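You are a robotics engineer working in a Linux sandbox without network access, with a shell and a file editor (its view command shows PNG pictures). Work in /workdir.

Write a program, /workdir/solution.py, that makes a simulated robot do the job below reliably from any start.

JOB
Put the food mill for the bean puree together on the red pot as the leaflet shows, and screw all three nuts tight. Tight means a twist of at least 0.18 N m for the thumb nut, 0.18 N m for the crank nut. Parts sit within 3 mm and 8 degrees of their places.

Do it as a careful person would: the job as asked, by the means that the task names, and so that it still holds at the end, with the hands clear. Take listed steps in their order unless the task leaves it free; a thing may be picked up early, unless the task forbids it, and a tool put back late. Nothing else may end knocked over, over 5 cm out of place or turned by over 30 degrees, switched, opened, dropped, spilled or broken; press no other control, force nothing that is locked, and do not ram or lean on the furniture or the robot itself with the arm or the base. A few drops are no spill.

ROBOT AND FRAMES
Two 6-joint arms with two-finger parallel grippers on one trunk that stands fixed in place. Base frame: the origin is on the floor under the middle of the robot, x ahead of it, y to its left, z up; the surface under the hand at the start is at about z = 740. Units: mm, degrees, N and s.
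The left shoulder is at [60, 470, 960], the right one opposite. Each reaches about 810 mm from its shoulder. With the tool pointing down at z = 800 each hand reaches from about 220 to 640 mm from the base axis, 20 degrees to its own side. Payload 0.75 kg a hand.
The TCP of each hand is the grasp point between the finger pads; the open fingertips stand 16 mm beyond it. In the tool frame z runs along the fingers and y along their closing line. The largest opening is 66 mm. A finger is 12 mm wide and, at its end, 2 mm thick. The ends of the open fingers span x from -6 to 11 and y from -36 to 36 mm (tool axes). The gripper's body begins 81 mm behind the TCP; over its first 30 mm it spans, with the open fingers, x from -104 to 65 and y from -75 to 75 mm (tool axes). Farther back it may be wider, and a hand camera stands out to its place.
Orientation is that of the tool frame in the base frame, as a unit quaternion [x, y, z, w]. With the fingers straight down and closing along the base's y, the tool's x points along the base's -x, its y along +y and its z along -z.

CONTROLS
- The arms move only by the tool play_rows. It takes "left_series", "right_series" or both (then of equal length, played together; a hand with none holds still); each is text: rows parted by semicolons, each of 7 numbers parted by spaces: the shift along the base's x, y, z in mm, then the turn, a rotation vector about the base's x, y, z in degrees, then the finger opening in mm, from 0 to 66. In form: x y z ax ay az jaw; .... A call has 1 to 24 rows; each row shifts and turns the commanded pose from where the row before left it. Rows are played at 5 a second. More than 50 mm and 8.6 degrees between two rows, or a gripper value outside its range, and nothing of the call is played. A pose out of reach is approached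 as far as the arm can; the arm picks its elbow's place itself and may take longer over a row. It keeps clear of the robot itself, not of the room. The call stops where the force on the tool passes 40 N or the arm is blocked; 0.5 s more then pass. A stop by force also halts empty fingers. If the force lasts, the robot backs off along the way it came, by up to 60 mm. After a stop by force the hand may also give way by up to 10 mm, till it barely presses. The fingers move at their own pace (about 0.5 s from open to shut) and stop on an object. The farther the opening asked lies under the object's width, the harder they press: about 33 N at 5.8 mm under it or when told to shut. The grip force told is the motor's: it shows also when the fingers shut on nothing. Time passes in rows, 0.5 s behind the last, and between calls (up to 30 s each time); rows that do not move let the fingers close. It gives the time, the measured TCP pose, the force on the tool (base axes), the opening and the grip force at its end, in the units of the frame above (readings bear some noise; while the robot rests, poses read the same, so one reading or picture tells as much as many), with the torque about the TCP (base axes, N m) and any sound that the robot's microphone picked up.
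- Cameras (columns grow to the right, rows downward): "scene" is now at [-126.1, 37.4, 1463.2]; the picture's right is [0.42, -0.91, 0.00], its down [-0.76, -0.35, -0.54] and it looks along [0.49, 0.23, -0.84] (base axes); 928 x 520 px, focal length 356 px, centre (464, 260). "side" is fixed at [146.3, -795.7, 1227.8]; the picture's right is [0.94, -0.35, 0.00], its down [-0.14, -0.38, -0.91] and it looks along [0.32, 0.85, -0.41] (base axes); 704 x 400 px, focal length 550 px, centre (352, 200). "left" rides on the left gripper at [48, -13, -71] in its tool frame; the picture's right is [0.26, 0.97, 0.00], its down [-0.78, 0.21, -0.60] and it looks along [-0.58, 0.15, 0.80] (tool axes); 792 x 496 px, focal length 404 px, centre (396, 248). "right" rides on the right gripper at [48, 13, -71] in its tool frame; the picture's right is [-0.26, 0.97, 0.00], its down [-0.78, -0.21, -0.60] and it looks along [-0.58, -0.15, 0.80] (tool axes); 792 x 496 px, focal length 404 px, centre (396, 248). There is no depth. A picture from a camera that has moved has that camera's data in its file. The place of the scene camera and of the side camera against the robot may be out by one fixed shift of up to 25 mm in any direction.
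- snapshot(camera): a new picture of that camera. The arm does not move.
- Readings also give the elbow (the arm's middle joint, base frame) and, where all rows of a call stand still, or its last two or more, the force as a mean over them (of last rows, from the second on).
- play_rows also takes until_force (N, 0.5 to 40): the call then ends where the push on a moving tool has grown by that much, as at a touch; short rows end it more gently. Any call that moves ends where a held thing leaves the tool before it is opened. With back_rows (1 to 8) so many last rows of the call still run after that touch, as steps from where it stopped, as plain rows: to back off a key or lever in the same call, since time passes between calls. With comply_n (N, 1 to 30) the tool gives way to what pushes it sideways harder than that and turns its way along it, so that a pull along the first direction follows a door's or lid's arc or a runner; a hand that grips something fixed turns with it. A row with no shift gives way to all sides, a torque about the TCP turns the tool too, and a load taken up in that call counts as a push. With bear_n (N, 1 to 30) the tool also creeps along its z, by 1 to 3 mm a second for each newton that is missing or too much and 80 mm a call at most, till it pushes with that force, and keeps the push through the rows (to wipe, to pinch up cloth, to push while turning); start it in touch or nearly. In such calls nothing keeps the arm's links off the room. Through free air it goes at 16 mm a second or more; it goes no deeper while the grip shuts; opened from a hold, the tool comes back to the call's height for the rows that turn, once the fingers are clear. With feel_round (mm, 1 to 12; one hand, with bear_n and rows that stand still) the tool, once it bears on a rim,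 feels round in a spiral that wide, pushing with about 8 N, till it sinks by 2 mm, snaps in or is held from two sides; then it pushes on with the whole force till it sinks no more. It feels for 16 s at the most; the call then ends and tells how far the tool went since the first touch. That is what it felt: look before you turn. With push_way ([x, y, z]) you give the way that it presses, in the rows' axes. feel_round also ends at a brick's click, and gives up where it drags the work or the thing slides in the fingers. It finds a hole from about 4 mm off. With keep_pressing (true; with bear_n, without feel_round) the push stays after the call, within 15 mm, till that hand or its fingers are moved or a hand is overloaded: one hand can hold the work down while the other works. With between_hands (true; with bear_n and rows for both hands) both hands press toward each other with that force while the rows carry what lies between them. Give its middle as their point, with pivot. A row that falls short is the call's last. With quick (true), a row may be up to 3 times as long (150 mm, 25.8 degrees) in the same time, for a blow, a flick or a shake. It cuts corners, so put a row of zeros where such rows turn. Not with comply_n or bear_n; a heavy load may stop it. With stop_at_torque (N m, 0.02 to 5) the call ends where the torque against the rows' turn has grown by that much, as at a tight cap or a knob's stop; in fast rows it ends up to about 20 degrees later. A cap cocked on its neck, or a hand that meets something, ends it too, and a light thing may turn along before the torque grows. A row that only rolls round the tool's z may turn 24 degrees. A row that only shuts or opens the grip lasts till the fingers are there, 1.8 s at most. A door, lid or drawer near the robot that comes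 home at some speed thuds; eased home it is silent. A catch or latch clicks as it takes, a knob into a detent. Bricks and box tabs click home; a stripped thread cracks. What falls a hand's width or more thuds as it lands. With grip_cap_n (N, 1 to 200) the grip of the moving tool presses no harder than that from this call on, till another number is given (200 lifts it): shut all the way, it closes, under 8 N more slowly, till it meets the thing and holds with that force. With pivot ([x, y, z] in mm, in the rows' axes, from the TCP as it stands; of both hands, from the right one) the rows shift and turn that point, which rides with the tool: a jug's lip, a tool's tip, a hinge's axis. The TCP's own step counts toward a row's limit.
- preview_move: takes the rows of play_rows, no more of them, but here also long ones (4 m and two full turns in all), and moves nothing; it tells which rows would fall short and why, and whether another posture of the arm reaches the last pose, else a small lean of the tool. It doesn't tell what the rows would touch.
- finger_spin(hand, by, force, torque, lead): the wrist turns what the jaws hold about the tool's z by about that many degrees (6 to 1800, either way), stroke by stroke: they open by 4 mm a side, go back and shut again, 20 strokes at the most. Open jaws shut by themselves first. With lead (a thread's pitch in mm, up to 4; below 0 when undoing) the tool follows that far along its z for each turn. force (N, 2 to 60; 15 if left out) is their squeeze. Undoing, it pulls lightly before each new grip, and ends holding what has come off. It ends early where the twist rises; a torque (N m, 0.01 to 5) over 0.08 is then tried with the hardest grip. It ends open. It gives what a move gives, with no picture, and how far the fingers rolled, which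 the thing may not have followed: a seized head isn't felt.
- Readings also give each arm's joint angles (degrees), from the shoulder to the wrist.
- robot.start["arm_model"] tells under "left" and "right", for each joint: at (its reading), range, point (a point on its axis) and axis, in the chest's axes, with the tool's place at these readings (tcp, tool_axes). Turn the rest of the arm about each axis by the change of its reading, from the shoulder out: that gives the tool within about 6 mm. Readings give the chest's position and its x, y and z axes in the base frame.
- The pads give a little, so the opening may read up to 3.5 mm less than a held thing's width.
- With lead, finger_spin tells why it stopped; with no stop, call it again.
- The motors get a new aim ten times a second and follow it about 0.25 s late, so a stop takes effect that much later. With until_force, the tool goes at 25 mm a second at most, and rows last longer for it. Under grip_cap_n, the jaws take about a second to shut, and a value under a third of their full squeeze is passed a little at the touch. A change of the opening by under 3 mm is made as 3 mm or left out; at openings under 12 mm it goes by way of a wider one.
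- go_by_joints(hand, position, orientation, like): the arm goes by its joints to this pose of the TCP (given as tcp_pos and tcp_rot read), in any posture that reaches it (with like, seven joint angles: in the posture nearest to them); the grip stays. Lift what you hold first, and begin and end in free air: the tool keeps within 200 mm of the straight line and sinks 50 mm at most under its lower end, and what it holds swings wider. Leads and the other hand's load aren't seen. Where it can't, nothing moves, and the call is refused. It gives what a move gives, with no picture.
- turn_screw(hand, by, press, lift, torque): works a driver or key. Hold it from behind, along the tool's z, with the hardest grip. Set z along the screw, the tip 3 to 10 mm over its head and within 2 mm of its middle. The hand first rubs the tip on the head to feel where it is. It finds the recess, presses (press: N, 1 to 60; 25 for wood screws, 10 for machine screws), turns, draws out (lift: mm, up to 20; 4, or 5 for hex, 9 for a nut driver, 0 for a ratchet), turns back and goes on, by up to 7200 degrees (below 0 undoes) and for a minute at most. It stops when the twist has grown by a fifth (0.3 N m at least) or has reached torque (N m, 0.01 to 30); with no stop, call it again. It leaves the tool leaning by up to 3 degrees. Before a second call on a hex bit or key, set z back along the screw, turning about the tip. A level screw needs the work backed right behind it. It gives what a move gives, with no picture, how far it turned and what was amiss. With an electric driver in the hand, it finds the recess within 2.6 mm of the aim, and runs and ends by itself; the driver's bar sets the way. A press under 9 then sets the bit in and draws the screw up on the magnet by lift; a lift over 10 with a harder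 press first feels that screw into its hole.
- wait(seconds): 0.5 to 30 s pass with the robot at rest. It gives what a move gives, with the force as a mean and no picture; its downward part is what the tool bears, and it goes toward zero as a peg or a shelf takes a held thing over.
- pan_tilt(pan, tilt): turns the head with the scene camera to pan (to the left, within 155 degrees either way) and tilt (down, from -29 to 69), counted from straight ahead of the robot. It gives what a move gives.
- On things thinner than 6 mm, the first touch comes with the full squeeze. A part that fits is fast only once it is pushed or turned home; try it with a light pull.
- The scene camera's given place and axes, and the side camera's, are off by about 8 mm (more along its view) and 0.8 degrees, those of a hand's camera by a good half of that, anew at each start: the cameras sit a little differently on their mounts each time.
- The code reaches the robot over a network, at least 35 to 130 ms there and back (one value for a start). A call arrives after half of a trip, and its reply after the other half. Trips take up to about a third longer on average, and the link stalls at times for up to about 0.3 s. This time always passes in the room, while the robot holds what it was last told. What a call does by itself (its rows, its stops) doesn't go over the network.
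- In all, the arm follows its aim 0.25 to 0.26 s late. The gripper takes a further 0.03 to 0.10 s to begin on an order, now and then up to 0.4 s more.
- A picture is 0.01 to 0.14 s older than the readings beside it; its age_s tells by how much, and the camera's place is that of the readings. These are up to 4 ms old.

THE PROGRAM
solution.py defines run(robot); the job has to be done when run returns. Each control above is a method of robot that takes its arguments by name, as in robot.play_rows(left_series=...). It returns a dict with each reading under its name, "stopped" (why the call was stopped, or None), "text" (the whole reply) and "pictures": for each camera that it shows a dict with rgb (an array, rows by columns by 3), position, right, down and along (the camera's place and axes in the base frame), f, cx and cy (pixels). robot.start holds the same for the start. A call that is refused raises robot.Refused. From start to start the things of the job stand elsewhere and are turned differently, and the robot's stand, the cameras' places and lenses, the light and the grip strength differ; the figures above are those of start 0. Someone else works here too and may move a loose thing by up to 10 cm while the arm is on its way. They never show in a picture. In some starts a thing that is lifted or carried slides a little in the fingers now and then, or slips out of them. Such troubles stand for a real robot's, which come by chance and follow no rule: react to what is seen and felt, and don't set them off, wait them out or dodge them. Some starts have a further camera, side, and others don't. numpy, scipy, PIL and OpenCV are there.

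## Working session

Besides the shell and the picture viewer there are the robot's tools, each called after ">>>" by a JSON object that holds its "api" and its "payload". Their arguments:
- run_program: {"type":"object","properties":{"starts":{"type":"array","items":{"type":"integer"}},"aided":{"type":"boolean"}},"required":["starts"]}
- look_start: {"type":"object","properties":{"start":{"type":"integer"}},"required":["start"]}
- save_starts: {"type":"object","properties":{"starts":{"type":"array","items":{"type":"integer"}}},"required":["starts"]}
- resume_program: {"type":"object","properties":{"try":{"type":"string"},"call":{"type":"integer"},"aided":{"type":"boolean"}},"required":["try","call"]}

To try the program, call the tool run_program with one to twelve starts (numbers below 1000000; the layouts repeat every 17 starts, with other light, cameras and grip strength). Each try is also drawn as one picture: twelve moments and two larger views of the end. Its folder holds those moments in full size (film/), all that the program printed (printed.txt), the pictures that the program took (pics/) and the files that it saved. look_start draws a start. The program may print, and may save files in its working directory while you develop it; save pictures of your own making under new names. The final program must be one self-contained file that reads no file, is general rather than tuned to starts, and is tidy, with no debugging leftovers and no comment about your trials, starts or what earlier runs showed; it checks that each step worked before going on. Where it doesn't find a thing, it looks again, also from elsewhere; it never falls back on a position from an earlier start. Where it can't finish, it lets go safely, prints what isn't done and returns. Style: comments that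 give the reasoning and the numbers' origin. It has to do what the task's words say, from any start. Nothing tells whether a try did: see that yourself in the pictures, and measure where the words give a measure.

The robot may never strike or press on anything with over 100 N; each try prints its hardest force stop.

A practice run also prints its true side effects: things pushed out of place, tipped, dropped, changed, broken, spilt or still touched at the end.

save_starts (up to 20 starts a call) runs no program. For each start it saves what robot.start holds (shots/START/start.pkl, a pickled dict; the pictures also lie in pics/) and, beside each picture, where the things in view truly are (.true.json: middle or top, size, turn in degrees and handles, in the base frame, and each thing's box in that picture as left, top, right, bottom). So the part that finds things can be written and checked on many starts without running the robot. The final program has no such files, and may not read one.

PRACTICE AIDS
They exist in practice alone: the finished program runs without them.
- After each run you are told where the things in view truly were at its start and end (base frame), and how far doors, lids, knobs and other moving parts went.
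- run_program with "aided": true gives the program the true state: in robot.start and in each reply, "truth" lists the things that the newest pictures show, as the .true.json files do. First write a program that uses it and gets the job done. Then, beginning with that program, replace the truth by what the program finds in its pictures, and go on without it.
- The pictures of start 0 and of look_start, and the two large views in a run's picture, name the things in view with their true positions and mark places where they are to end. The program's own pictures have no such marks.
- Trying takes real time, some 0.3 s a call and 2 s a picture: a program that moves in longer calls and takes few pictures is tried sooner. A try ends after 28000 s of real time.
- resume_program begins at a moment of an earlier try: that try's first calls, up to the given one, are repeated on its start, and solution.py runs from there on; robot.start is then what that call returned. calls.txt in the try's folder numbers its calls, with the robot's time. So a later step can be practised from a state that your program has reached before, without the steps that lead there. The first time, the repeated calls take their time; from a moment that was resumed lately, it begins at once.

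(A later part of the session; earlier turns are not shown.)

```bash
cd /workdir && cat src/i_hands.py
```

```text
# ----------------------------------------------------------------------------------------
# Looking at things, finding them, picking them up and setting them down.
# ----------------------------------------------------------------------------------------

# How well a pose is known before a picture is taken: mm along x, y, z, then degrees.
JUST_FOUND = (30, 30, .2, .1, .1, 7)
JUST_SET_DOWN = (2.5, 2.5, .2, .1, .1, 4)
JUST_GRIPPED = (1.2, .3, .8, .7, 2, 1)
SLID_IN_GRIP = (4, .6, 4, 2, 7, 4)
NEAR_FIT = np.diag([1, 1, 1, .1, .1, 2.]) # the covariance for fitting once more
GOOD_FIT = 0.42         # share of an outline on edges; a true fit has 0.5 to 0.9
GOOD_FIND = 0.12        # that share times the Finder's score; a true find has 0.15 to 0.7
EXPECTED = 0.35         # stands in for the Finder's score where a thing is thought to be


class Workbench:
    def __init__(self, robot):
        self.robot, self.world = robot, World(robot.start)
        self.left, self.right = (Arm(robot, self.world, hand) for hand in ('left', 'right'))
        self.standing = []                      # the Things on the table and in the mill
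        self.mill = []                          # of these, the pot and what is on it, in order
        self.held = {'left': None, 'right': None}
        self.fingers = {hand: self.world.add(Thing(None, np.eye(4), [.1] * 6, hand))
                        for hand in self.held}
        self.table_top = None

    def room(self, *without, reserved=()):
        return Room(self.world, [thing for thing in self.standing if thing not in without], reserved)

    def loose(self, part):
        return [thing for thing in self.standing if thing.part is part and thing not in self.mill]

    def on_table(self, rings):
        """Whether they stand on it, with 15 mm to spare for what the head camera may be out."""
        return all(cv2.pointPolygonTest(self.table_top, (x, y), True) > min(radius, 70) + 15
                   for x, y, _, radius, _ in rings)

    def stand(self, part, T, sigma, rise=0., instead_of=None):
        """Note that the part stands at T from now on."""
        thing = self.world.add(Thing(part, upright(T[:3, 3], yaw_of(T)), sigma, rise=rise))
        self.standing = [other for other in self.standing if other is not instead_of] + [thing]
        self.mill = [thing if other is instead_of else other for other in self.mill]
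        return thing

    # --- pictures ---

    def look(self, arm):
        """A hand camera's picture, with the fingers and their slides marked as covering it."""
        view, fingers = arm.look(), self.fingers[arm.hand]
        self.world.keep_only([*self.standing, *self.held.values(), *self.fingers.values()])
        if arm.width > 60 and len(fingers.fits) < 6:            # they tell where the camera sits
            fit = Fit(view, finger_shape(arm.width), *self.world.expect(view, fingers))
            if fit.support > GOOD_FIT:
                self.world.learn(fingers, fit)
        to_camera = inv(self.world.mount(arm.hand))
        for corners in ([(7.8, 0, 16.2), (-1.8, 0, 16.2), (7.8, 2.5, 16.2), (-24, 6, -45),
                         (-24, 29, -45), (20.5, 29, -45), (20.5, 4, -45)],
                        [(18, 3, -28), (18, 24, -26), (31, 4, -46), (31, 32, -46), (-24, 6, -45),
                         (-24, 32, -45)]):
            for side in (1, -1):
                points = (np.array(corners) + (0, arm.width / 2, 0)) * (1, side, 1)
                view.block(carried(to_camera, points), 3)
        return view

    def covering(self, view, thing):
        """The other things that may hide some of this one, as the camera sees them."""
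        if thing.hand:
            return []
        others = [other for other in self.standing
                  if other is not thing and norm(other.place - thing.place) < 300]
        others += [self.held[view.camera]] if self.held.get(view.camera) else []
        return [(other.part.shape, self.world.seen_from(view, other)) for other in others]

    def measure(self, view, thing, least_shown=0.25):
        """Whether the picture shows the thing about where it is thought to be; learn from it."""
        fit = Fit(view, thing.part.shape, *self.world.expect(view, thing),
                  self.covering(view, thing))
        good = fit.support > GOOD_FIT and fit.shown > least_shown
        trace(self, view, thing, fit, good)
        if good:
            self.world.learn(thing, fit)
        return good

    def measure_others(self, view, without):
        """Whatever else is in plain view helps to calibrate the arm."""
        for thing in self.standing:
            T = self.world.seen_from(view, thing)
            if (thing is not without and thing not in self.mill[2:] and thing.part is not LEAFLET
                    and not thing.covered and 80 < T[2, 3] and norm(T[:3, 3]) < 420
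                    and view.is_open(view.project(T[:3, 3]))):
                self.measure(view, thing, least_shown=0.6)

    def finder(self, view, without=None):
        finder = Finder(self.world, view)
        for thing in self.standing:
            if thing is not without:
                finder.explain(thing.part, thing.T)
        return finder

    def fit_anew(self, view, part, T):
        """Fit the part to the picture near T, wherever the robot's calibration would put it."""
        guess = self.world.add(Thing(part, T, JUST_FOUND, rise=0.))
        (seen, covariance), others = self.world.expect(view, guess), self.covering(view, guess)
        self.world.things.remove(guess)
        covariance[:2] = covariance[:, :2] = 0
        covariance[[0, 1], [0, 1]] = 3. ** 2
        fit = Fit(view, part.shape, seen, covariance, others)
        if part in (POT, PADDLE) and fit.support > GOOD_FIT - .1:
            fit = Fit(view, part.shape, best_yaw(view, part, fit.T, others), NEAR_FIT, others)
        return fit

    def locate(self, view, finder, part, area, former=None):
        """Search the area for the part and tell its Thing, or None. That is the `former` one
        if it hasn't moved; otherwise the former is struck off."""
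        self.standing = [thing for thing in self.standing if thing is not former]
        candidates = finder.search(part, area, None if part is LEAFLET else self.table_top)
        if former:
            seen, covariance = self.world.expect(view, former)
            near = Fit(view, part.shape, seen, covariance, self.covering(view, former))
            candidates.insert(0, (EXPECTED, self.world.eye(view) @ near.T))
        fit, most = None, GOOD_FIND
        for score, T in candidates:
            if score > most:
                other = self.fit_anew(view, part, upright(T[:3, 3], yaw_of(T)))
                worth = score * other.support * min(1.5 * other.shown, 1)
                if other.support > GOOD_FIT + .06 and worth > most:
                    fit, most = other, worth
        if fit is None:
            return None
        thing = None
        if former:
            off = yaw_of(inv(seen) @ fit.T)
            same = fit.T @ upright((0, 0, 0), wrap(off, part.period or 1e-3) - off)
            change = change_between(seen, same)
            if change @ np.linalg.solve(covariance + np.eye(6), change) < 30:
                thing, fit = former, Fit(view, part.shape, same, NEAR_FIT, self.covering(view, former))
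                self.standing.append(former)
        thing = thing or self.stand(part, self.world.eye(view) @ fit.T, JUST_FOUND)
        trace(self, view, thing, fit, True)
        self.world.learn(thing, fit)
        if thing is not former: note('found', part.name, 'worth', most, thing.place, yaw_of(thing.T), former and former.place)
        return thing

    def missing(self):
        known = [thing.part for thing in [*self.standing, *self.held.values()] if thing]
        return [part for part in MARKS
                for _ in range((2 if part is THUMB_NUT else 1) - known.count(part))]

    def find_missing(self, view):
        if not self.missing():
            return
        finder = self.finder(view)
        for part in self.missing():
            thing = self.locate(view, finder, part, LEAFLET_AREA if part is LEAFLET else WORK_AREA)
            if thing:
                finder.explain(part, thing.T)

    def survey(self):
        """With both arms out of the way, the head camera sees the whole table. Check that the
        loose things are still where they were, and search for those that aren't."""
        self.park(self.left)
        self.park(self.right)
        if self.table_top is None:
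            self.robot.pan_tilt(pan=14, tilt=52)                # at the middle of the work area
        view = View('scene', self.robot.snapshot(camera='scene')['pictures']['scene'])
        self.table_top = Finder(self.world, view).table_top()
        for thing in list(self.standing):
            if thing not in self.mill and thing.part is not LEAFLET:
                fit = Fit(view, thing.part.shape, *self.world.expect(view, thing),
                          self.covering(view, thing))
                if fit.shown > .6 and fit.support < GOOD_FIT:
                    note('gone', thing.part.name, fit.support, thing.place)
                    self.standing.remove(thing)
                elif not thing.fits and fit.support > GOOD_FIT:
                    self.world.learn(thing, fit)
        self.find_missing(view)

    def sweep(self, part):
        """Search with the hands' cameras, which see what is hidden from the head."""
        for arm, other in ((self.left, self.right), (self.right, self.left)):
            self.park(other)
            inward = -np.sign(arm.chain.shoulder[1])
            for radius, angle in ((230, 55), (230, 25), (230, -5), (400, 0), (400, 28), (400, 55)):
                place = arm.chain.shoulder + radius * heading(inward * angle) + 80 * UP
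                self.travel(arm, upright(place, inward * angle) @ pose(turn=(0, 15, 0)) @ DOWN)
                self.find_missing(self.look(arm))
                if part not in self.missing():
                    return

    def require(self, part, head_first=True):
        """Make sure that the part's place is known."""
        for search in (self.survey, lambda: self.sweep(part))[::1 if head_first else -1]:
            if not self.loose(part):
                search()
        if not self.loose(part):
            raise Trouble('the %s is not found standing on the table' % part.name)

    # --- moves ---

    def lowest(self, arm, T):
        """Height of the lowest point of the hand and of what it holds, with the tool at T."""
        points, held = hand_points(round(arm.jaw)), self.held[arm.hand]
        if held:
            rings = held.part.bodies
            points = np.vstack([points] + [carried(held.T, rings[:, :3] * (1, 1, 0) + np.outer(
                rings[:, 3], heading(a))) for a in range(0, 360, 90)])
        return carried(T, points)[:, 2].min()

    def within_reach(self, arm, T, reach=REACH + 6):
        """T, drawn in toward the shoulder as far as it has to be."""
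        wrist = T[:3, 3] - arm.chain.hand * T[:3, 2] - arm.chain.shoulder
        farthest = np.sqrt(max(reach ** 2 - wrist[2] ** 2, 0))
        return shifted(T, -heading(bearing(wrist)) * max(norm(wrist[:2]) - farthest, 0))

    def overhead(self, arm, T):
        """T, raised till hand and load pass over every part; the tallest stands 104 mm high."""
        top = max([self.world.table + 104] + [thing.place[2] + thing.part.height
                                              for thing in self.mill])
        return self.within_reach(arm, shifted(T, UP * max(top + 22 - self.lowest(arm, T), 0)))

    def rise(self, arm, rest=0):
        """Straight up, out of whatever stands round the hand."""
        start, end = arm.tool, self.overhead(arm, arm.tool)
        height = end[2, 3] - start[2, 3]
        if height > 8:
            steps = np.unique(np.minimum(np.cumsum([3, 7, 14] + [24] * 12), height))
            arm.follow([self.world.joints_for(arm.hand, self.within_reach(
                arm, shifted(start, UP * step))) for step in steps], rest)

    def travel(self, arm, T, speed=40.):
        """Up, over and down to T."""
        if norm((T - arm.tool)[:2, 3]) > 25 or norm(change_between(arm.tool, T)[3:]) > 20:
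            self.rise(arm)
            over = self.overhead(arm, T)
            if over[2, 3] < T[2, 3] + 5:
                return arm.swing(T, speed)
            arm.swing(over, speed, rest=1)
        arm.glide(T, speed=20.)

    def park(self, arm):
        """Out of the other arm's way and out of the head camera's view of the table."""
        side = np.sign(arm.chain.shoulder[1])
        place = arm.chain.shoulder + 250 * heading(side * 35) + 30 * UP
        if norm(arm.tool[:3, 3] - place) > 30:
            self.travel(arm, upright(place, side * 35) @ DOWN)

    def viewpoint(self, arm, tool, place, distance):
        """The tool, turned as in `tool`, where its camera sees `place` clear of the fingers."""
        slant = np.interp(distance, (240, 330), (25, 32)) * RAD    # large things need the middle
        direction = np.array([-np.sin(slant), 0, np.cos(slant)])
        spot = self.world.mount(arm.hand)[:3, 3] * (1, 0, 1) + distance * direction
        return self.overhead(arm, shifted(tool, place - carried(tool, spot)))

    # --- picking up and setting down ---

    def inspect(self, arm, thing, tool):
        """Look at the thing from above with the tool turned as in `tool`. Tell its Thing, which
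        is a new one if it has been moved, or None if it isn't near."""
        part = thing.part
        middle = carried(thing.T, np.r_[part.bodies[:, :2].mean(0), part.height / 2])
        self.park(self.right if arm is self.left else self.left)
        self.travel(arm, self.viewpoint(arm, tool, middle, 330 if part in (POT, BOWL, BAR) else 240))
        view = self.look(arm)
        # Someone may have moved it by up to 100 mm.
        area = thing.place[:2] + np.array([[-125], [125]])
        thing = self.locate(view, self.finder(view, thing), part, area, thing)
        if thing:
            self.measure_others(view, thing)
        return thing

    def close_in(self, arm, thing, grasp):
        """Bring the fingers round the thing and shut them. Tells the tool's offset from the
        grasp, or None, with the hand open, if the thing isn't there."""
        grip = grasp.grip
        self.travel(arm, self.within_reach(arm, shifted(thing.T @ grasp.G, UP * 45)))
        if not self.measure(self.look(arm), thing, least_shown=0.15):
            return None
        arm.jaw = grip.opening
        arm.glide(shifted(thing.T @ grasp.G, UP * 22), PAD, speed=10.)
        arm.settle(shifted(thing.T @ grasp.G, UP * 22), PAD, within=2., tries=2)
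        arm.glide(shifted(thing.T @ grasp.G, UP * 5), PAD)
        self.measure(self.look(arm), thing, least_shown=0.1)
        arm.glide(thing.T @ grasp.G, PAD, speed=2.5, touching=True)
        arm.settle(thing.T @ grasp.G, PAD, within=1.2, tries=2)
        offset = change_between(thing.T @ grasp.G, arm.tool)[:3] * (1, 0, 1)
        arm.grip(0)
        note('gripped', thing.part.name, arm.width, offset)
        if grip.agrees(arm.width):
            return offset
        arm.grip(grip.opening)
        return None

    def pick(self, arm, thing, grasp):
        """Take the thing up. Tells False, with the hand empty, if it isn't where it was."""
        offset = self.close_in(arm, thing, grasp)
        if offset is None:
            self.rise(arm)
            arm.jaw = arm.OPEN
            return False
        self.standing.remove(thing)
        self.held[arm.hand] = self.world.add(Thing(thing.part, shifted(grasp.held, -offset),
                                                   JUST_GRIPPED, arm.hand))
        self.rise(arm, rest=2)
        self.check_grip(arm, self.look(arm))
        return True

    def check_grip(self, arm, view):
        """Measure how the part lies in the fingers now."""
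        former = self.held[arm.hand]
        if any(grip.agrees(arm.width) for grip in former.part.grips):
            for sigma in (JUST_GRIPPED, SLID_IN_GRIP):
                held = self.world.add(Thing(former.part, former.T, sigma, arm.hand))
                if self.measure(view, held, least_shown=0.1):
                    self.held[arm.hand] = held
                    note('  in hand', change_between(inv(former.T), inv(held.T)))
                    return held
        raise Trouble('the %s is not seen in the fingers' % former.part.name)

    def let_go(self, arm, sigma, rise=0.):
        held = self.held[arm.hand]
        T = arm.tool @ held.T
        arm.grip(arm.width + 18)
        self.held[arm.hand] = None
        thing = self.stand(held.part, T, sigma, rise)
        self.rise(arm)
        arm.jaw = arm.OPEN
        return thing

    def set_down(self, arm, there):
        """Put the held part on the table, pressing a little so that it surely stands."""
        self.travel(arm, shifted(there, UP * 20) @ inv(self.held[arm.hand].T), speed=30.)
        held = self.check_grip(arm, self.look(arm)).T
        arm.glide(shifted(there, UP * 6) @ inv(held), held[:3, 3])
        arm.glide(shifted(there, UP * -3.5) @ inv(held), held[:3, 3], speed=2., touching=True)
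        note('set down', (arm.tool @ held - there)[2, 3])
        return self.let_go(arm, JUST_SET_DOWN)
```

```bash
cd /workdir && cat src/j_mill.py src/k_nuts.py src/l_pot.py
```

```text
# ----------------------------------------------------------------------------------------
# Fetching the parts and laying them on their seats.
# ----------------------------------------------------------------------------------------

# For each part: what centres it, the height above its seat where it is clear of everything
# below, and the heights where it can catch on an edge. All follow from the parts' sizes.
FITS = {BOWL: (POT, 59, [12]), SIEVE: (BOWL, 98, [8]), PADDLE: (SIEVE, 95, [15.8]),
        BUSH: (PADDLE, 75, [61, 53]), BAR: (BOWL, 33, [22.7, 10.6]),
        THUMB_NUT: (BOWL, 23, [12.7]), CRANK: (PADDLE, 22.2, [15.5, 8.1]),
        CRANK_NUT: (PADDLE, 38, [13.6])}
ON_THREAD = {THUMB_NUT: 7., CRANK_NUT: 9.2}     # how high a nut rests before it is turned
COVERS = {PADDLE: SIEVE, BAR: BUSH}

TOUCHED = (1.2, 1.2, .3, .5, .5, 1.5)           # the parts have 1 to 3 mm of play
PUSHED = (3, 3, .3, .5, .5, 4)
JUST_FITTED = (1, 1, 1.5, 1.5, 1.5, 2)


class Assembly(Workbench):
    def in_mill(self, part):
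        return [thing for thing in self.mill if thing.part is part]

    def seats(self, part):
        """The poses that the part may take, in the frame of the part that centres it."""
        carrier = FITS[part][0]
        rise = UP * (SEAT[part] - SEAT.get(carrier, 0))
        if part is THUMB_NUT:
            studs = [pose(rise + (x, 0, 0)) for x in (STUD, -STUD)]
            taken = [inv(self.in_mill(BOWL)[0].T) @ nut.T for nut in self.in_mill(THUMB_NUT)]
            return [T for T in studs if all(T[0, 3] * nut[0, 3] < 0 for nut in taken)][0]
        if part is PADDLE:
            along = crank_side(self.world, self.in_mill(BOWL)[0].T)
            return upright(rise, along - yaw_of(self.in_mill(SIEVE)[0].T))
        return pose(rise)

    def on_carrier(self, part, seat):
        return self.in_mill(FITS[part][0])[0].T @ seat

    # --- fetching ---

    def spots(self, room, thing, arm):
        """Free places on the table that both this arm and the left one reach, each with a cost,
        best first. The left arm keeps off the strip that the right one needs for handing over."""
        places = grid(*WORK_AREA, 14.).reshape(-1, 3) + self.world.table * UP
        left, right, way = (np.hypot(*(places - point)[:, :2].T) for point in (
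            self.left.chain.shoulder, self.right.chain.shoulder, thing.place))
        rings, radius = room.rings, 60 if thing.part in (SIEVE, PADDLE) else 15
        gap = (np.hypot(places[:, :1] - rings[:, 0], places[:, 1:2] - rings[:, 1])
               - rings[:, 3]).min(1) - radius
        cost = np.maximum(50 - gap, 0) / 2 + np.maximum(left - 530, 0) / 8
        if arm is self.right:
            cost += np.maximum(right - 540, 0) / 12 + np.where(right > 730, np.inf, 0)
        else:
            cost += np.maximum(800 - right, 0) / 12 + np.maximum(280 - left, 0) / 4 + way / 80
        return [(cost[i], places[i]) for i in np.argsort(cost)
                if gap[i] > 10 and 200 < left[i] < 570 and cost[i] < np.inf
                and self.on_table([(*places[i, :2], 0, radius, 0)])]

    def plan_move(self, thing, room, room_then, seat=None):
        """The arm, the grasp and the new pose for putting the thing where, in `room_then`, the
        left hand can take it upright. None if there is no way."""
        def suits(there):
            return (self.on_table(bodies_at(thing.part, there))
                    and room_then.gap_round(thing.part, there) > 10
                    and fitting_grasp(room_then, thing.part, there, seat))

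        for arm in (self.left, self.right):
            carry = plan_carry(room, arm.hand, thing.part, thing.T,
                               self.spots(room_then, thing, arm), suits)
            if carry:
                return arm, *carry
        return None

    def plan(self, thing, *without):
        """The same for a part that is due: if it can go straight to its seat, the pose is None."""
        part, room = thing.part, self.room(thing, *without)
        seat = self.on_carrier(part, self.seats(part))
        grasp = fitting_grasp(room, part, thing.T, seat)
        return (self.left, grasp, None) if grasp else self.plan_move(thing, room, room, seat)

    def take(self, thing, planner):
        """Have a close look at the thing, then take it as the planner says, and put it down
        again if it says so."""
        plan = planner(thing)
        if plan is None:
            raise Trouble('no way is found to take up the %s' % thing.part.name)
        arm = plan[0]
        thing = self.inspect(arm, thing, thing.T @ plan[1].G)
        plan = thing and planner(thing)
        note('plan', thing and thing.part.name, plan and (plan[0].hand, plan[1].yaw, plan[1].tilt, plan[1].lean, plan[2] is not None and plan[2][:2, 3].round()))
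        if plan and plan[0] is arm and self.pick(arm, thing, plan[1]) and plan[2] is not None:
            self.set_down(arm, plan[2])

    def clear_away(self, thing, reserved):
        """Put the thing somewhere off the reserved rings."""
        note('blocker', thing.part.name)
        self.take(thing, lambda thing: self.plan_move(thing, self.room(thing),
                                                      self.room(thing, reserved=reserved)))

    def fetch(self, part):
        """Get the part into the left hand, upright."""
        for _ in range(8):
            self.require(part)
            things = sorted(self.loose(part), key=lambda t: norm(t.place - self.left.chain.shoulder))
            if self.plan(things[0]):
                self.take(things[0], self.plan)
            else:
                self.make_room(things[0])
            if self.held['left']:
                return
        raise Trouble('the %s could not be taken up' % part.name)

    def make_room(self, thing):
        """Move the one loose part that is in the way of taking or handing over the thing."""
        for other in self.standing:
            plan = (other is not thing and other in self.loose(other.part) and other.part.grips
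                    and self.plan(thing, other))
            if plan:
                places = [thing.place] + ([] if plan[2] is None else [plan[2][:3, 3]])
                return self.clear_away(other, [(x, y, 0, 110, 0) for x, y, _ in places])
        raise Trouble('no way is found to take up the %s' % thing.part.name)

    # --- fitting ---

    def measure_mill(self, view, sigma=None):
        """Tell which of the mill's Things the picture shows. After a touch, `sigma` says how far
        the pot and the bowl may have gone; the rest rides on the bowl."""
        seen, moved = [], np.eye(4)
        for i, former in enumerate(list(self.mill)):
            thing = former
            if sigma and i < 2:
                thing = self.stand(former.part, former.T, sigma, former.rise, former)
            elif sigma:
                thing = self.stand(former.part, moved @ former.T, TOUCHED, None, former)
            thing.covered = former.covered
            if not thing.covered and self.measure(view, thing, least_shown=0.12):
                seen.append(thing)
            if i == 1:
                moved = thing.T @ inv(former.T)
        note('seen', [thing.part.name for thing in seen])
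        return seen

    def goal(self, part, seat, height, aside=(0, 0, 0)):
        """The tool's pose that holds the part so high above its seat."""
        T = self.on_carrier(part, seat) @ pose(UP * height)
        return shifted(T, aside) @ inv(self.held['left'].T)

    def offset(self, part, seat):
        """Where the held part is in the frame of its seat."""
        return change_between(self.on_carrier(part, seat), self.left.tool @ self.held['left'].T)

    def approach(self, part, rolls):
        """Bring the held part to just above its close fit, and tell the seat."""
        arm, (_, clear, catches) = self.left, FITS[part]
        _, T = best_turn(self.room(), part, self.on_carrier(part, self.seats(part)),
                         self.held['left'].T, arm.width + 14, rolls)
        seat = inv(self.on_carrier(part, np.eye(4))) @ T
        # From a little behind, the camera sees past the held part to its seat.
        behind = self.goal(part, seat, 0)[:3, 0] * (12 + min(part.bodies[0, 3], 60))
        self.travel(arm, self.overhead(arm, self.goal(part, seat, clear + 20, behind)), speed=30.)
        view = self.look(arm)
        point = self.check_grip(arm, view).place
        self.measure_mill(view, PUSHED if part is BOWL else None)
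        arm.glide(self.within_reach(arm, self.goal(part, seat, clear + 12)), point, speed=12.)
        view = self.look(arm)
        self.check_grip(arm, view)
        self.measure_mill(view)
        arm.settle(self.within_reach(arm, self.goal(part, seat, clear + 12)), point, 1.5, 2)
        return seat

    def line_up(self, part, seat, sigma):
        arm, height = self.left, FITS[part][2][0] + 4.5
        arm.glide(self.goal(part, seat, height), self.held['left'].place, speed=8.)
        view = self.look(arm)
        self.check_grip(arm, view)
        self.measure_mill(view, sigma)
        arm.settle(self.goal(part, seat, height), self.held['left'].place, within=0.7, tries=3)
        note('lined up', self.offset(part, seat))

    def push(self, part, seat, height):
        """Aim the part at that height, and tell whether it gets within 3.5 mm of it. If it is
        caught, rub it round in widening circles; the arm then presses with about 2 N a mm."""
        arm, T = self.left, self.goal(part, seat, height)
        arm.glide(T, self.held['left'].place, speed=2.5, touching=True)
        for radius in (2., 3.5, None):
            note('pushed to', height, self.offset(part, seat))
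            if self.offset(part, seat)[2] < max(height, 0) + 3.5:
                return True
            if radius:
                path = [radius * min(1, (i + 1) / 4) * heading(60 * i) for i in range(12)]
                arm.follow([self.world.joints_for('left', shifted(T, aside))
                            for aside in path + [np.zeros(3)]], 2, touching=True)
        return False

    def insert(self, part, rolls=(-180, 180)):
        """Lower the held part on to its seat, or a nut on to its thread. Tells the seat."""
        arm, seat, rest = self.left, self.approach(part, rolls), ON_THREAD.get(part, 0.)
        heights = [catch - 7 for catch in FITS[part][2] if catch - 7 > rest + 3] + [rest - 3]
        for attempt in range(4):
            self.line_up(part, seat, TOUCHED if attempt else None)
            if all(self.push(part, seat, height) for height in heights):
                # The hand may have come down while the part slid up in the fingers.
                self.check_grip(arm, self.look(arm))
                offset = self.offset(part, seat)
                note('inserted', offset)
                if offset[2] < rest + 3.2 and norm(offset[3:5]) < 3.5:
                    return seat
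        raise Trouble('the %s does not go on to its seat' % part.name)

    def view_mill(self, sigma):
        """Measure the mill from above, with the fingers open and empty."""
        arm = self.left
        middle = self.mill[0].place + UP * SEAT[self.mill[-1].part]
        self.travel(arm, self.viewpoint(arm, level(arm.tool), middle, 260))
        return self.measure_mill(self.look(arm), sigma)

    def put_on(self, part):
        self.fetch(part)
        seat = self.insert(part)
        thing = self.let_go(self.left, JUST_FITTED, None)
        for below in self.in_mill(COVERS.get(part)):
            below.covered = True
        self.mill.append(thing)
        self.view_mill(TOUCHED)
        note('placed', part.name, change_between(self.on_carrier(part, seat), self.mill[-1].T))


# ----------------------------------------------------------------------------------------
# Screwing the nuts on.
# ----------------------------------------------------------------------------------------

STROKE = (-166., 166.)          # the wrist rolls 175 degrees either way
LET_GO = 50.                    # an opening that clears the nut, and the knob beside it
# The job asks for 0.18 N m. Readings scatter by 0.04, so the aim lies that far above it twice.
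TIGHT, TIGHT_ENOUGH = 0.28, 0.22


class Screwing(Assembly):
    def regrip(self, nut, roll, seat_height):
        """Open, roll back, set the wrist's axis on the nut and shut. Tells the nut's new Thing.
        The nut is gripped at one height all along, so that the fingers never touch the bar."""
        arm = self.left
        arm.grip(LET_GO)
        arm.roll(roll)
        self.drags.append(abs(arm.twist))
        nut = self.stand(nut.part, nut.T, (4, 4, 1.5, .3, .3, 1), None, nut)
        if not self.measure(self.look(arm), nut, least_shown=0.1):
            raise Trouble('the %s is not seen on its thread' % nut.part.name)
        tip, T = np.array([.8, 0, FINGERTIP]), level(arm.tool)
        T = shifted(T, np.r_[nut.place[:2], seat_height + 6.5] - carried(T, tip))
        for _ in range(2):
            error = arm.error(T, tip)
            if norm(error[:2]) > 1.6 or abs(error[2]) > 2.5:
                arm.glide(T, tip, rest=1)
        arm.grip(0)
        note('regrip: nut up', nut.place[2] - seat_height, nut.place[:2], 'err', arm.error(T, tip)[:5], 'w', arm.width, 'drag', self.drags[-1])
        if not nut.part.grips[0].agrees(arm.width):
            raise Trouble('the %s is not between the fingers' % nut.part.name)
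        return nut

    def tighten(self):
        """Turn on in steps of 3 degrees, each of which adds about 0.06 N m once the nut bears.
        Tells whether it got tight. Weak fingers may slip a little short of the aim."""
        arm, twists, drag = self.left, [0.], float(np.median(self.drags))
        for _ in range(16):
            arm.roll(arm.rolled + 3.5)
            twists.append(arm.twist - drag)
            if np.mean(twists[-2:]) > TIGHT:
                break
        note('tighten', drag, np.array(twists))
        return np.mean(twists[-2:]) > TIGHT or np.mean(twists[-5:]) > TIGHT_ENOUGH

    def screw(self, nut, seat, rolls):
        """Run the nut down stroke by stroke till the twist rises, then tighten it."""
        arm, height = self.left, self.on_carrier(nut.part, seat)[2, 3]
        self.drags, turned = [], 0.
        while turned < 360 * (ON_THREAD[nut.part] + 4):        # the pitch is about 1 mm
            start = arm.rolled
            stopped = start < rolls[1] - 15 and arm.roll(rolls[1], 11., stop_at_torque=0.11)['stopped']
            turned += max(arm.rolled - start, 90)
            note('stroke', turned / 360, arm.twist, stopped and stopped[20:70])
            if stopped:
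                # Fingers along the bar can't push the nut aside with its own twist.
                nut = self.regrip(nut, np.clip(arm.rolled - 40, rolls[0], rolls[1] - 60), height)
                if self.tighten():
                    arm.grip(LET_GO)
                    return nut
            nut = self.regrip(nut, rolls[0], height)
        raise Trouble('the %s does not get tight' % nut.part.name)

    def set_nut(self, part, rolls):
        """Put a nut on its thread. The fingers stay shut on it."""
        self.fetch(part)
        seat = self.insert(part, (rolls[0], rolls[1] - 40))
        nut = self.stand(part, self.left.tool @ self.held['left'].T, JUST_FITTED, None)
        self.held['left'] = None
        self.mill.append(nut)
        return nut, seat

    def leave_nut(self):
        self.rise(self.left)
        self.left.jaw = self.left.OPEN
        self.view_mill(PUSHED)

    def screw_thumb_nut(self):
        self.screw(*self.set_nut(THUMB_NUT, STROKE), STROKE)
        self.leave_nut()

    def hold_crank(self, T):
        """Slide the right hand's fingers round the knob, so that the crank can't turn along."""
        arm, crank = self.right, self.in_mill(CRANK)[0]
        G = inv(crank.T) @ T
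        arm.jaw = LET_GO
        self.travel(arm, crank.T @ G @ pose((0, 0, -110)), speed=30.)
        for distance in (45, 0):
            # This posture is new to the arm's model, so the knob is measured from here.
            view = self.look(arm)
            fresh = self.world.add(Thing(CRANK, crank.T, (5, 5, 5, .5, .5, 2)))
            if not self.measure(view, fresh, least_shown=0.1):
                raise Trouble('the crank is not seen by the right hand')
            note('knob', change_between(crank.T, fresh.T))
            crank = fresh
            arm.glide(crank.T @ G @ pose((0, 0, -distance)), FORK)
            arm.settle(crank.T @ G @ pose((0, 0, -distance)), FORK, within=1.5, tries=2)
        arm.grip(30)

    def release_crank(self):
        arm = self.right
        arm.grip(LET_GO)
        arm.glide(arm.tool @ pose((0, 0, -90)), speed=10.)
        self.park(arm)
        arm.jaw = arm.OPEN

    def screw_crank_nut(self):
        crank = self.in_mill(CRANK)[0]
        cost, fork = fork_round_knob(self.room(crank), crank.T)
        note('fork', cost, fork[:3, 3], fork[:3, 2])
        # The long side of the left gripper's body has to keep 72 degrees off the right hand.
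        away = wrap(bearing(crank.place - self.left.chain.shoulder) - bearing(-fork[:3, 2]))
        rolls = max((STROKE[0], away - 72), (away + 72, STROKE[1]), key=np.diff)
        note('rolls', away, rolls)
        nut, seat = self.set_nut(CRANK_NUT, rolls)
        self.hold_crank(fork)
        self.screw(nut, seat, rolls)
        self.release_crank()
        self.leave_nut()


# ----------------------------------------------------------------------------------------
# Drawing the pot to where the hands can work on it. It is too heavy to lift, so it slides.
# ----------------------------------------------------------------------------------------

def work_cost(world, T, spare):
    """How awkward a mill at T is to work on. The left hand must stand upright over both studs,
    and the right one must reach the knob from the crank's side. `spare` mm are left in hand."""
    left, right = (world.chains[hand].shoulder for hand in ('left', 'right'))
    along = crank_side(world, T)
    stud = max(norm((T[:3, 3] + side * STUD * heading(along) - left)[:2]) for side in (1, -1))
    to_right = right - T[:3, 3] - KNOB * heading(along)
    knob, aside = norm(to_right[:2]), abs(wrap(bearing(to_right) - along))
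    if stud > 562 - spare or knob > 748 - spare or aside > 55 - spare / 2:
        return np.inf
    return max(stud - 530, 0) / 6 + max(knob - 710, 0) / 8


def slide(A, B, count):
    """Poses on the way from A to B: the middle goes straight while the yaw turns evenly."""
    return [upright(A[:3, 3] + share * (B - A)[:3, 3],
                    yaw_of(A) + share * wrap(yaw_of(B) - yaw_of(A)))
            for share in np.linspace(0, 1, count + 1)[1:]]


class PotMoving(Screwing):
    def in_the_way(self, pot, site):
        """The rings that the pot sweeps on its way to the site and that the mill takes there,
        and each other thing's distance from them. Parts need room for the fingers, too."""
        swept = np.vstack([bodies_at(POT, T) for T in slide(pot.T, site, 4)])
        mill = bodies_at(BOWL, site) + (0, 0, 0, 8, BOWL_SEAT)
        gaps = {}
        for thing in self.standing:
            if thing is not pot:
                rings = bodies_at(thing.part, thing.T)
                gaps[thing] = gap_between(rings, swept if thing.part is BOWL else np.r_[swept, mill])
        return np.r_[swept, mill], gaps

    def best_site(self, pot):
        """Where the pot had best stand: near, little turned, and with little to clear away."""
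        sites = []
        for place in grid((280, 0), (620, 400), 12.).reshape(-1, 3) + self.world.table * UP:
            for turn in range(-75, 76, 15):
                T = upright(place, yaw_of(pot.T) + turn)
                cost = work_cost(self.world, T, 12) + norm(place - pot.place) / 30 + abs(turn) / 5
                if cost < np.inf and self.on_table([(*place[:2], 0, 84, 0)]):
                    sites.append((cost, T))
        best, least = None, np.inf
        for cost, T in sorted(sites, key=lambda site: site[0]):
            if cost < least:
                cost += sum((np.inf if thing.part is LEAFLET else 7) if gap < 14 else
                            max(40 - gap, 0) / 13 for thing, gap in self.in_the_way(pot, T)[1].items())
            if cost < least and self.rim_grasp(pot, T, Room(self.world, [])):
                best, least = T, cost
        if best is None:
            raise Trouble('no place is found where both hands reach the pot')
        return best

    def rim_grasp(self, pot, site, room):
        """The pot trails the fingers, so they take the rim on the side that leads. The handles
        are at 0 and 180 degrees."""
        best, least = None, np.inf
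        for around in (*range(30, 151, 15), *range(210, 331, 15)):
            for yaw in (0, 180):
                grasp = Grasp(POT_RIM, yaw)
                grasp.G = upright((0, 0, 0), around) @ grasp.G
                astray = wrap(bearing((site - pot.T)[:3, 3]) - yaw_of(pot.T) - around - 90)
                cost = abs(astray) / 3 + sum(room.cost('left', T @ grasp.G, POT_RIM.opening)
                                             for T in (pot.T, *slide(pot.T, site, 2)))
                rolls = [self.left.chain.joints(T @ grasp.G)[5] for T in (pot.T, site)]
                if cost < least and abs(rolls[1] - rolls[0]) < 150:
                    best, least = grasp, cost
        return best

    def drag(self, pot, site):
        arm, grasp = self.left, self.rim_grasp(pot, site, self.room(pot))
        if grasp is None:
            raise Trouble('no way is found to take hold of the pot')
        if self.close_in(arm, pot, grasp) is not None:
            G = inv(pot.T) @ arm.tool
            count = int(max(norm((site - pot.T)[:3, 3]) / 5, abs(yaw_of(inv(pot.T) @ site)))) + 1
            arm.follow([self.world.joints_for('left', T @ G) for T in slide(pot.T, site, count)],
                       2, touching=True)
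            note('dragged', arm.error(site @ G))
            arm.glide(site @ G, touching=True)  # the soft arm trails by about 10 mm
            note('dragged', arm.error(site @ G))
            arm.aim = arm.aim
            self.stand(POT, arm.tool @ inv(G), (8, 8, .2, .1, .1, 8), instead_of=pot)
            arm.follow([arm.q], 1)              # let the pull go before the fingers do
            arm.grip(POT_RIM.opening + 6)
        self.rise(arm)
        arm.jaw = arm.OPEN

    def place_pot(self):
        """Have the pot stand where the mill can be built on it."""
        arm = self.left
        for _ in range(12):
            self.require(POT)
            pot = self.loose(POT)[0]
            facing = upright((0, 0, 0), bearing(pot.place - arm.chain.shoulder)) @ DOWN
            pot = self.inspect(arm, pot, facing)
            if pot is None:
                continue
            note('site', 'pot at', pot.place[:2], yaw_of(pot.T))
            site = pot.T if work_cost(self.world, pot.T, 0) < np.inf else self.best_site(pot)
            reserved, gaps = self.in_the_way(pot, site)
            nearest = min(gaps, key=gaps.get)
            note('site', site[:2, 3], yaw_of(site), nearest.part.name, gaps[nearest])
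            if site is pot.T:
                self.mill = [pot]
                return
            if gaps[nearest] < 14:
                self.clear_away(nearest, reserved + (0, 0, 0, 15, 0))
            else:
                self.drag(pot, site)
        raise Trouble('the pot could not be brought within reach')
```

```bash
cd /workdir && cat dev/hooks.py dev/t2.py dev/mock.py; cat /tmp/mask.py
```

```text
# ======================= development hooks =======================
import pickle, os, time, sys
np.set_printoptions(suppress=True, linewidth=220, precision=2)
NAMES={'enamel pot':POT,'mill bowl':BOWL,'sieve disc':SIEVE,'mill paddle':PADDLE,'spacer bush':BUSH,'bridge bar':BAR,'crank':CRANK,'thumb nut':THUMB_NUT,'crank nut':CRANK_NUT}
DEV={'calls':0,'t':0,'truth':{},'n':0,'last':None}
class Proxy:
    def __init__(self,robot): self._r=robot; self.start=robot.start; self.Refused=robot.Refused
    def __getattr__(self,name):
        f=getattr(self._r,name)
        def call(**k):
            o=f(**k); DEV['calls']+=1; DEV['t']=o.get('t',DEV['t'])
            if 'left_tcp_pos' in o: DEV['last']=o
            if o.get('sound'): note('SOUND',o['sound'])
            if o.get('stopped') and 'torque' not in o['stopped']: note('STOPPED',o['stopped'])
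            if o.get('truth'):
                DEV['truth']=o['truth']
                with open('truth.txt','a') as g:
                    for t in truths():
                        if t['name'] in NAMES: print(DEV['calls'],t['name'],t['centre'],'yaw',t['yaw'],'tilt',t['tilt'],t['foot_top_z'],file=g)
            return o
        return call
def note(*a):
    with open('notes.txt','a') as f: print('[%d %.0fs]'%(DEV['calls'],DEV['t']),*[np.round(x,2) if isinstance(x,(float,np.floating)) else x for x in a],file=f)
def truths():
    t=DEV['truth']; return t['things'] if isinstance(t,dict) else t
TRACE={'view':None,'items':[]}
def flush_trace():
    v=TRACE['view']
    if v is not None and TRACE['items']:
        im=cv2.resize(TRACE['rgb'][...,::-1],None,fx=2,fy=2,interpolation=cv2.INTER_CUBIC)
        for k,(name,pix,good,sup,shown) in enumerate(TRACE['items']):
            for p in pix: cv2.circle(im,tuple(np.rint(((p+.5)*2-.5)*16).astype(int)),16,(0,255,0) if good else (255,0,255),-1,cv2.LINE_AA,4)
            cv2.putText(im,'%s %.2f %.2f'%(name,sup,shown),(8,28+26*k),0,.8,(0,200,0) if good else (255,0,255),2)
        cv2.imwrite('fit_%04d.jpg'%TRACE['call'],im,[cv2.IMWRITE_JPEG_QUALITY,70])
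    TRACE['items']=[]
def trace(bench,view,thing,fit,good):
    if view is not TRACE['view']: flush_trace(); TRACE.update(view=view,rgb=view.rgb,call=DEV['calls'])
    T0=bench.world.seen_from(view,thing)
    o=Outline(view,thing.part.shape,fit.T,bench.covering(view,thing))
    TRACE['items'].append((thing.part.name+('*' if thing.hand else ''),o.pixels,good,fit.support,fit.shown))
    with open('fits.txt','a') as f: print(DEV['calls'],view.camera,thing.part.name,'held' if thing.hand else '','OK' if good else '--','sup %.2f shown %.2f'%(fit.support,fit.shown),change_between(T0,fit.T),file=f)
def _named():
    out={k:v for k,v in globals().items() if isinstance(v,Part) or (isinstance(v,type) and v.__module__==Part.__module__)}
    for k,v in list(out.items()):
        if isinstance(v,Part):
            for i,g in enumerate(v.grips): out['%s.%d'%(k,i)]=g
    return out
def checkpoint(job,label,extra=None):
    flush_trace()
    ids={id(v):k for k,v in _named().items()}; ids[id(job.robot)]='robot'
    class P(pickle.Pickler):
        def persistent_id(s,o): return ids.get(id(o))
    with open('ck_%s.pkl'%label,'wb') as f: P(f).dump((job,DEV['calls'],extra))
    note('=== checkpoint',label,'call',DEV['calls'],'cpu %.0f'%time.process_time())
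def restore(robot,path):
    names=_named(); names['robot']=robot
    class U(pickle.Unpickler):
        def persistent_load(s,k): return names[k]
    job,DEV['calls'],extra=U(open(path,'rb')).load()
    return job,extra
_run=globals().get('run')
def run(robot):
    robot=Proxy(robot)
    try: (globals().get('main') or _run)(robot)
    finally: flush_trace(); note('end cpu %.0f'%time.process_time())

def main(robot):
    job=PotMoving(robot)
    job.survey()
    note('missing',[p.name for p in job.missing()])
    pot=job.loose(POT)[0]; free=norm(pot.place[:2]-(457,260))<35
    if free: job.mill=[job.inspect(job.left,pot,upright((0,0,0),bearing(pot.place-job.left.chain.shoulder))@DOWN)]
    else: job.place_pot()
    checkpoint(job,'pot')
    for part in (BOWL,SIEVE,PADDLE,BUSH,BAR):
        job.put_on(part); checkpoint(job,part.name.split()[-1])
    job.screw_thumb_nut(); checkpoint(job,'t1')
    job.screw_thumb_nut(); checkpoint(job,'t2')
    job.put_on(CRANK); checkpoint(job,'crank')
    if not free: return job.screw_crank_nut()
    nut,seat=job.set_nut(CRANK_NUT,STROKE); checkpoint(job,'cnut',(nut,seat))
    job.drags=[]; h=job.on_carrier(CRANK_NUT,seat)[2,3]
    for i in range(4):
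        job.left.roll(90,11,stop_at_torque=.11); note('stroke',job.left.twist); nut=job.regrip(nut,0,h)
"""Kinematic dry run: python dev/mock.py LAYOUT[:seed] ... ; fake fits, real planning."""
exec(open('/workdir/dev/sim.py').read())
for _f in sorted(glob.glob('/workdir/src/z_*.py')): exec(compile(open(_f).read(),_f,'exec'))
import time,traceback
VERB=os.environ.get('V')
def note(*a):
    if VERB or a[0] in('plan','site','fork','TROUBLE','blocker'): LOG.append(' '.join(str(np.round(x,1) if isinstance(x,(float,np.floating,np.ndarray)) else x) for x in a))
def trace(*a): pass
def checkpoint(*a): pass
Arm.SAG=Arm.SAG*0; Arm.BAND=Arm.BAND*0; Arm.BAND_PER_LOAD=Arm.BAND_PER_LOAD*0
RealFinder=Finder; real_slopes=View.find_slopes
def quat(T):
    r=rotvec(T[:3,:3])*RAD; a=norm(r); return list(np.r_[r/max(a,1e-9)*np.sin(a/2),np.cos(a/2)])
def segdist(a,b,c,d):
    t=np.linspace(0,1,12)[:,None]; P=a+t*(b-a); Q=c+t*(d-c); return np.linalg.norm(P[:,None]-Q,axis=2).min()
class Mock:
    class Refused(Exception): pass
    def __init__(s,n,seed=None):
        s.start=pickle.load(open('/workdir/shots/%d/start.pkl'%n,'rb')); View.find_slopes=real_slopes
        s.w=World(s.start); s.hull=RealFinder(s.w,View('scene',s.start['pictures']['scene'])).table_top()
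        f=glob.glob('/workdir/runs/018_start%d/survey.pkl'%n)
        if f:
            p=dict(pickle.load(open(f[0],'rb'))[1][0][1]); p['rgb']=cv2.imdecode(p['rgb'],1); s.hull=RealFinder(s.w,View('scene',p)).table_top()
        View.find_slopes=lambda v:None
        s.parts=[[p,T] for p,T in layout_things(n)]
        L=leaflet(n); pot=[T for p,T in s.parts if p is POT][0]
        s.parts.append([LEAFLET,upright((*L['centre'][:2],740),L['yaw']) if L['centre'][0]<1500 else upright((pot[0,3]+300,pot[1,3],740),-90)])
        s.rng=np.random.default_rng(seed)
        if seed is not None: s.shuffle()
        s.first=[(p,T.copy()) for p,T in s.parts]
        s.T={h:from_quaternion(s.start[h+'_tcp_pos'],s.start[h+'_tcp_rot']) for h in('left','right')}
        s.C=dict(s.T); s.width={'left':66.,'right':66.}; s.held={'left':None,'right':None}; s.calls=s.rows=s.pics=0; s.warned={}; s.turn={}; s.twist=0
    def shuffle(s):
        for e in s.parts:
            if e[0] is LEAFLET: continue
            for _ in range(200):
                big=e[0] in(POT,BOWL)
                T=upright(e[1][:3,3]+np.r_[s.rng.uniform(-1,1,2)*(35 if big else 80),0],yaw_of(e[1])+s.rng.uniform(-1,1)*(20 if big or e[0] is BAR else 180))
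                room=Room(s.w,[Thing(p,t,[1]*6) for p,t in s.parts if t is not e[1]])
                B=bodies_at(e[0],T)
                if room.gap_round(e[0],T)>22 and all(cv2.pointPolygonTest(s.hull,tuple(b[:2]),True)>min(b[3],60) for b in B) and min(norm((T[:3,3]-c.shoulder)[:2]) for c in s.w.chains.values())<680: e[1]=T; break
    def warn(s,key,text,val):
        if key not in s.warned: s.warned[key]=[val,len(LOG),text]; LOG.append('')
        w=s.warned[key]
        if val<=w[0]: w[0]=val; LOG[w[1]]='   !! %s %.1f (call %d)'%(text,val,s.calls)
    def reply(s,stopped=None):
        s.calls+=1; o={'stopped':stopped,'t':0,'pictures':{}}
        for h,T in s.T.items(): o.update({h+'_tcp_pos':list(T[:3,3]),h+'_tcp_rot':quat(T),h+'_gripper_width':s.width[h],h+'_ft_torque':list(-T[:3,2]*s.twist),h+'_wrist_force':[0,0,0]})
        return o
    def check(s,h):
        T=s.T[h]; held=s.held[h]; c=s.w.chains[h]; q=c.joints(T)
        if c.stretch(T)>598: s.warn((h,'reach',s.pics),h+' stretch',-c.stretch(T))
        if np.any(q<c.limits[:,0]+2) or np.any(q>c.limits[:,1]-2): s.warn((h,'lim',s.pics),h+' limit %s'%q.round(),0)
        for e in s.parts:
            if held and e is held[0] or norm((e[1]-T)[:2,3])>420: continue
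            R=Room(s.w,[Thing(e[0],e[1],[1]*6)]); R.rings=R.rings[2:]
            near=norm((e[1]-T)[:2,3])<(130 if e[0] in(BOWL,POT) else 75 if e[0] is CRANK else 14)
            g=R.gaps(T,s.width[h])[:-1]
            if len(g) and g.min()<(-1 if near else 3): s.warn((h,e[0].name,s.pics),'%s hand near %s'%(h,e[0].name),g.min())
            if held and held[0][0] is not POT and norm((held[0][1]-s.pot()[1])[:2,3])>5 and not(held[0][0] is THUMB_NUT and 105<norm((held[0][1]-s.pot()[1])[:2,3])<121) or held and held[0][0] is POT:
                B=bodies_at(*held[0]); rr=R.rings[R.rings[:,4]>held[0][1][2,3]-3]
                if len(rr):
                    d=(np.hypot(B[:,:1]-rr[:,0],B[:,1:2]-rr[:,1])-B[:,3:4]-rr[:,3]).min()
                    if d<3: s.warn((h,'load',e[0].name,s.pics),'%s load near %s'%(held[0][0].name,e[0].name),d)
        g=Room(s.w,[]).gaps(T,s.width[h]).min()
        if g<4: s.warn((h,'stand',s.pics),h+' hand near stand',g)
        o='left' if h=='right' else 'right'
        if norm((s.T[o]-T)[:3,3])<330:
            d=np.linalg.norm(carried(T,hand_points(round(s.width[h])))[:,None]-carried(s.T[o],hand_points(round(s.width[o]))),axis=2).min()
            if d<14: s.warn(('hands',),'hands close',d)
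    def floor(s,e):
        d=norm((e[1]-s.pot()[1])[:2,3])
        if e[0] is POT or abs(d-STUD*(e[0] is THUMB_NUT))>8: return 740.
        return 740+SEAT[e[0]]+max(ON_THREAD.get(e[0],0)*(1-s.turn.get(id(e),0)/2160),0)
    def pot(s): return [e for e in s.parts if e[0] is POT][0]
    def play_rows(s,left_series=None,right_series=None,**opt):
        h='left' if left_series else 'right'; rows=[[float(x) for x in r.split()] for r in (left_series or right_series).split(';')]
        assert len(rows)<=24
        for r in rows:
            r=np.array(r); T=s.C[h]; roll=norm(np.cross(r[3:6],T[:3,2]))<.5 and norm(r[:3])<.1; s.rows+=1
            assert norm(r[:3])<=50 and norm(r[3:6])<=(24 if roll else 8.6) and 0<=r[6]<=66,r
            N=pose(turn=r[3:6])@T; N[:3,3]=T[:3,3]+r[:3]; s.C[h]=N; held=s.held[h]
            if held: N=shifted(N,UP*max(s.floor(held[0])-(N@held[1])[2,3],0))
            s.T[h]=N
            if held and r[6]>s.width[h]+1:
                e=held[0]
                e[1]=upright((*e[1][:2,3],s.floor(e)),yaw_of(e[1])); s.held[h]=held=None
            if not held:
                s.width[h]=r[6]
                if r[6]==0:
                    tip=carried(N,PAD); best=[]
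                    for e in s.parts:
                        p=carried(inv(e[1]),tip)
                        if e[0] is POT: best.append((abs(norm(p[:2])-92)+abs(p[2]-68)/3,e,6))
                        if e[0] is BAR: best.append((abs(p[1])+max(abs(p[0])-100,0)+abs(p[2]-8),e,26))
                        best+=[(norm(p-g.place-7*UP),e,g.width) for g in e[0].grips]
                    d,e,w=min(best,key=lambda b:b[0])
                    if d<12: s.held[h]=held=(e,inv(N)@e[1]); s.width[h]=w-1
            s.twist=.07 if roll and norm(r[3:6])>.1 else 0
            if held:
                e=held[0]; e[1]=N@held[1]
                if roll and e[0] in ON_THREAD:
                    s.turn[id(e)]=s.turn.get(id(e),0)+r[3:6]@T[:3,2]; s.twist+=max(s.turn[id(e)]-2160,0)*.02
                    if s.twist>.07+opt.get('stop_at_torque',9): s.C[h]=N; return s.reply('x'*20+'the torque grew')
            if norm(r[:6])>0: s.check(h)
        return s.reply()
    def preview_move(s,**k): return s.reply()
    def pan_tilt(s,pan,tilt): return s.reply()
    def snapshot(s,camera):
        o=s.reply(); s.pics+=1; p=dict(s.start['pictures'][camera])
        E=s.T[camera]@s.w.mounts[camera] if camera!='scene' else pose((-126,22,1463))@upright((0,0,0),14)@pose(turn=(0,52,0))@np.array([[0,0,1,0],[-1,0,0,0],[0,-1,0,0],[0,0,0,1.]])
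        p.update(position=E[:3,3],right=E[:3,0],down=E[:3,1],along=E[:3,2]); o['pictures'][camera]=p; return o
class Fit:
    def __init__(s,view,shape,guess,cov,others=()):
        s.camera,s.joints,s.given=view.camera,view.joints,view.given; s.T,s.support,s.shown=guess,0.,0.
        c=[]
        for p,T in M.parts:
            if p.shape is shape:
                T=inv(view.given)@T; off=yaw_of(inv(guess)@T); T=T@upright((0,0,0),wrap(off,p.period or 1e-3)-off); d=change_between(guess,T)
                c.append((d@np.linalg.solve(cov+np.eye(6)*.5,d),T))
        if not c: return
        d,T=min(c,key=lambda e:e[0]); o=Outline(view,shape,T if d<40 else guess,others); s.shown=len(o)/max(o.possible,1)
        if d>40 or len(o)<12: return
        s.T,s.support=T,.7; s.root=np.linalg.cholesky(min(1,40/len(o))/.36*.7*o.gain.T@o.gain+1e-7*np.eye(6)).T; s.wish=np.zeros(6)
class Finder:
    def __init__(s,world,view): s.view=view; s.known=[]
    def table_top(s): return M.hull
    def explain(s,part,T): s.known.append((part,T))
    def search(s,part,area,allowed=None):
        return [(.5,T.copy()) for p,T in M.parts if p is part and T[2,3]<745 and np.all(T[:2,3]>area[0]) and np.all(T[:2,3]<area[1]) and not any(q is p and norm((U-T)[:3,3])<15 for q,U in s.known) and len(Outline(s.view,p.shape,inv(s.view.given)@T))>12]
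if os.environ.get('T'): exec(open(os.environ['T']).read())
for a in sys.argv[1:]:
    n,*seed=map(int,a.split(':')); LOG=[]; M=Mock(n,*seed); t0=time.process_time()
    try: (globals().get('main') or run)(M)
    except Exception: LOG.append(traceback.format_exc(limit=-3))
    print('=== %s calls %d rows %d pics %d cpu %.0f'%(a,M.calls,M.rows,M.pics,time.process_time()-t0)); print('\n'.join(l for l in LOG if os.environ.get('Q') is None or not l.startswith('plan')),flush=True)
    im=plot(n,[e for e in M.first if e[0] is not LEAFLET],[e for e in M.parts if e[0] is not LEAFLET]); cv2.polylines(im,[np.array([px(p[0]) for p in M.hull])],True,(0,100,200),1); cv2.imwrite('/tmp/mock_%s.png'%a.replace(':','_'),im)
exec(open('/workdir/dev/sim.py').read())
def pic(f):
    j=json.load(open(f[:-4]+'.json')); j['rgb']=cv2.imread(f)[...,::-1].copy(); return j
s=pickle.load(open('/workdir/shots/10/start.pkl','rb')); w=World(s)
fs=sorted(glob.glob('/workdir/runs/020_start10/pics/*left.png')); ims=[]
H=[[(7.8, 0, 16.2), (-1.8, 0, 16.2), (7.8, 2.5, 16.2), (-24, 6, -45),(-24, 29, -45), (20.5, 29, -45), (20.5, 4, -45)],[(18, 3, -28), (18, 24, -26), (31, 4, -46), (31, 32, -46), (-24, 6, -45),(-24, 32, -45)],
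 [(-24,0,-46),(-24,38,-46),(15,0,-52),(15,38,-52),(15,38,-62),(-24,38,-62)]]
for f,wd in ((fs[-1],3.),(fs[-2],26.4),(fs[-3],66),(sorted(glob.glob('/workdir/runs/020_start3/pics/*left.png'))[-2],50)):
    v=View('left',pic(f)); im=np.clip(255*(v.rgb[...,::-1]/255.)**.6,0,255).astype(np.uint8).copy()
    for k,c in enumerate(H):
        for side in (1,-1):
            P=v.project(carried(inv(w.mount('left')),(np.array(c)+(0,wd/2,0))*(1,side,1))); cv2.polylines(im,[cv2.convexHull(np.clip(P,-2e4,2e4).astype(np.int32))],True,((0,255,0),(255,0,0),(0,0,255))[k],1)
    ims.append(im)
sheet(ims,'/tmp/m.png',2,792,496)
```

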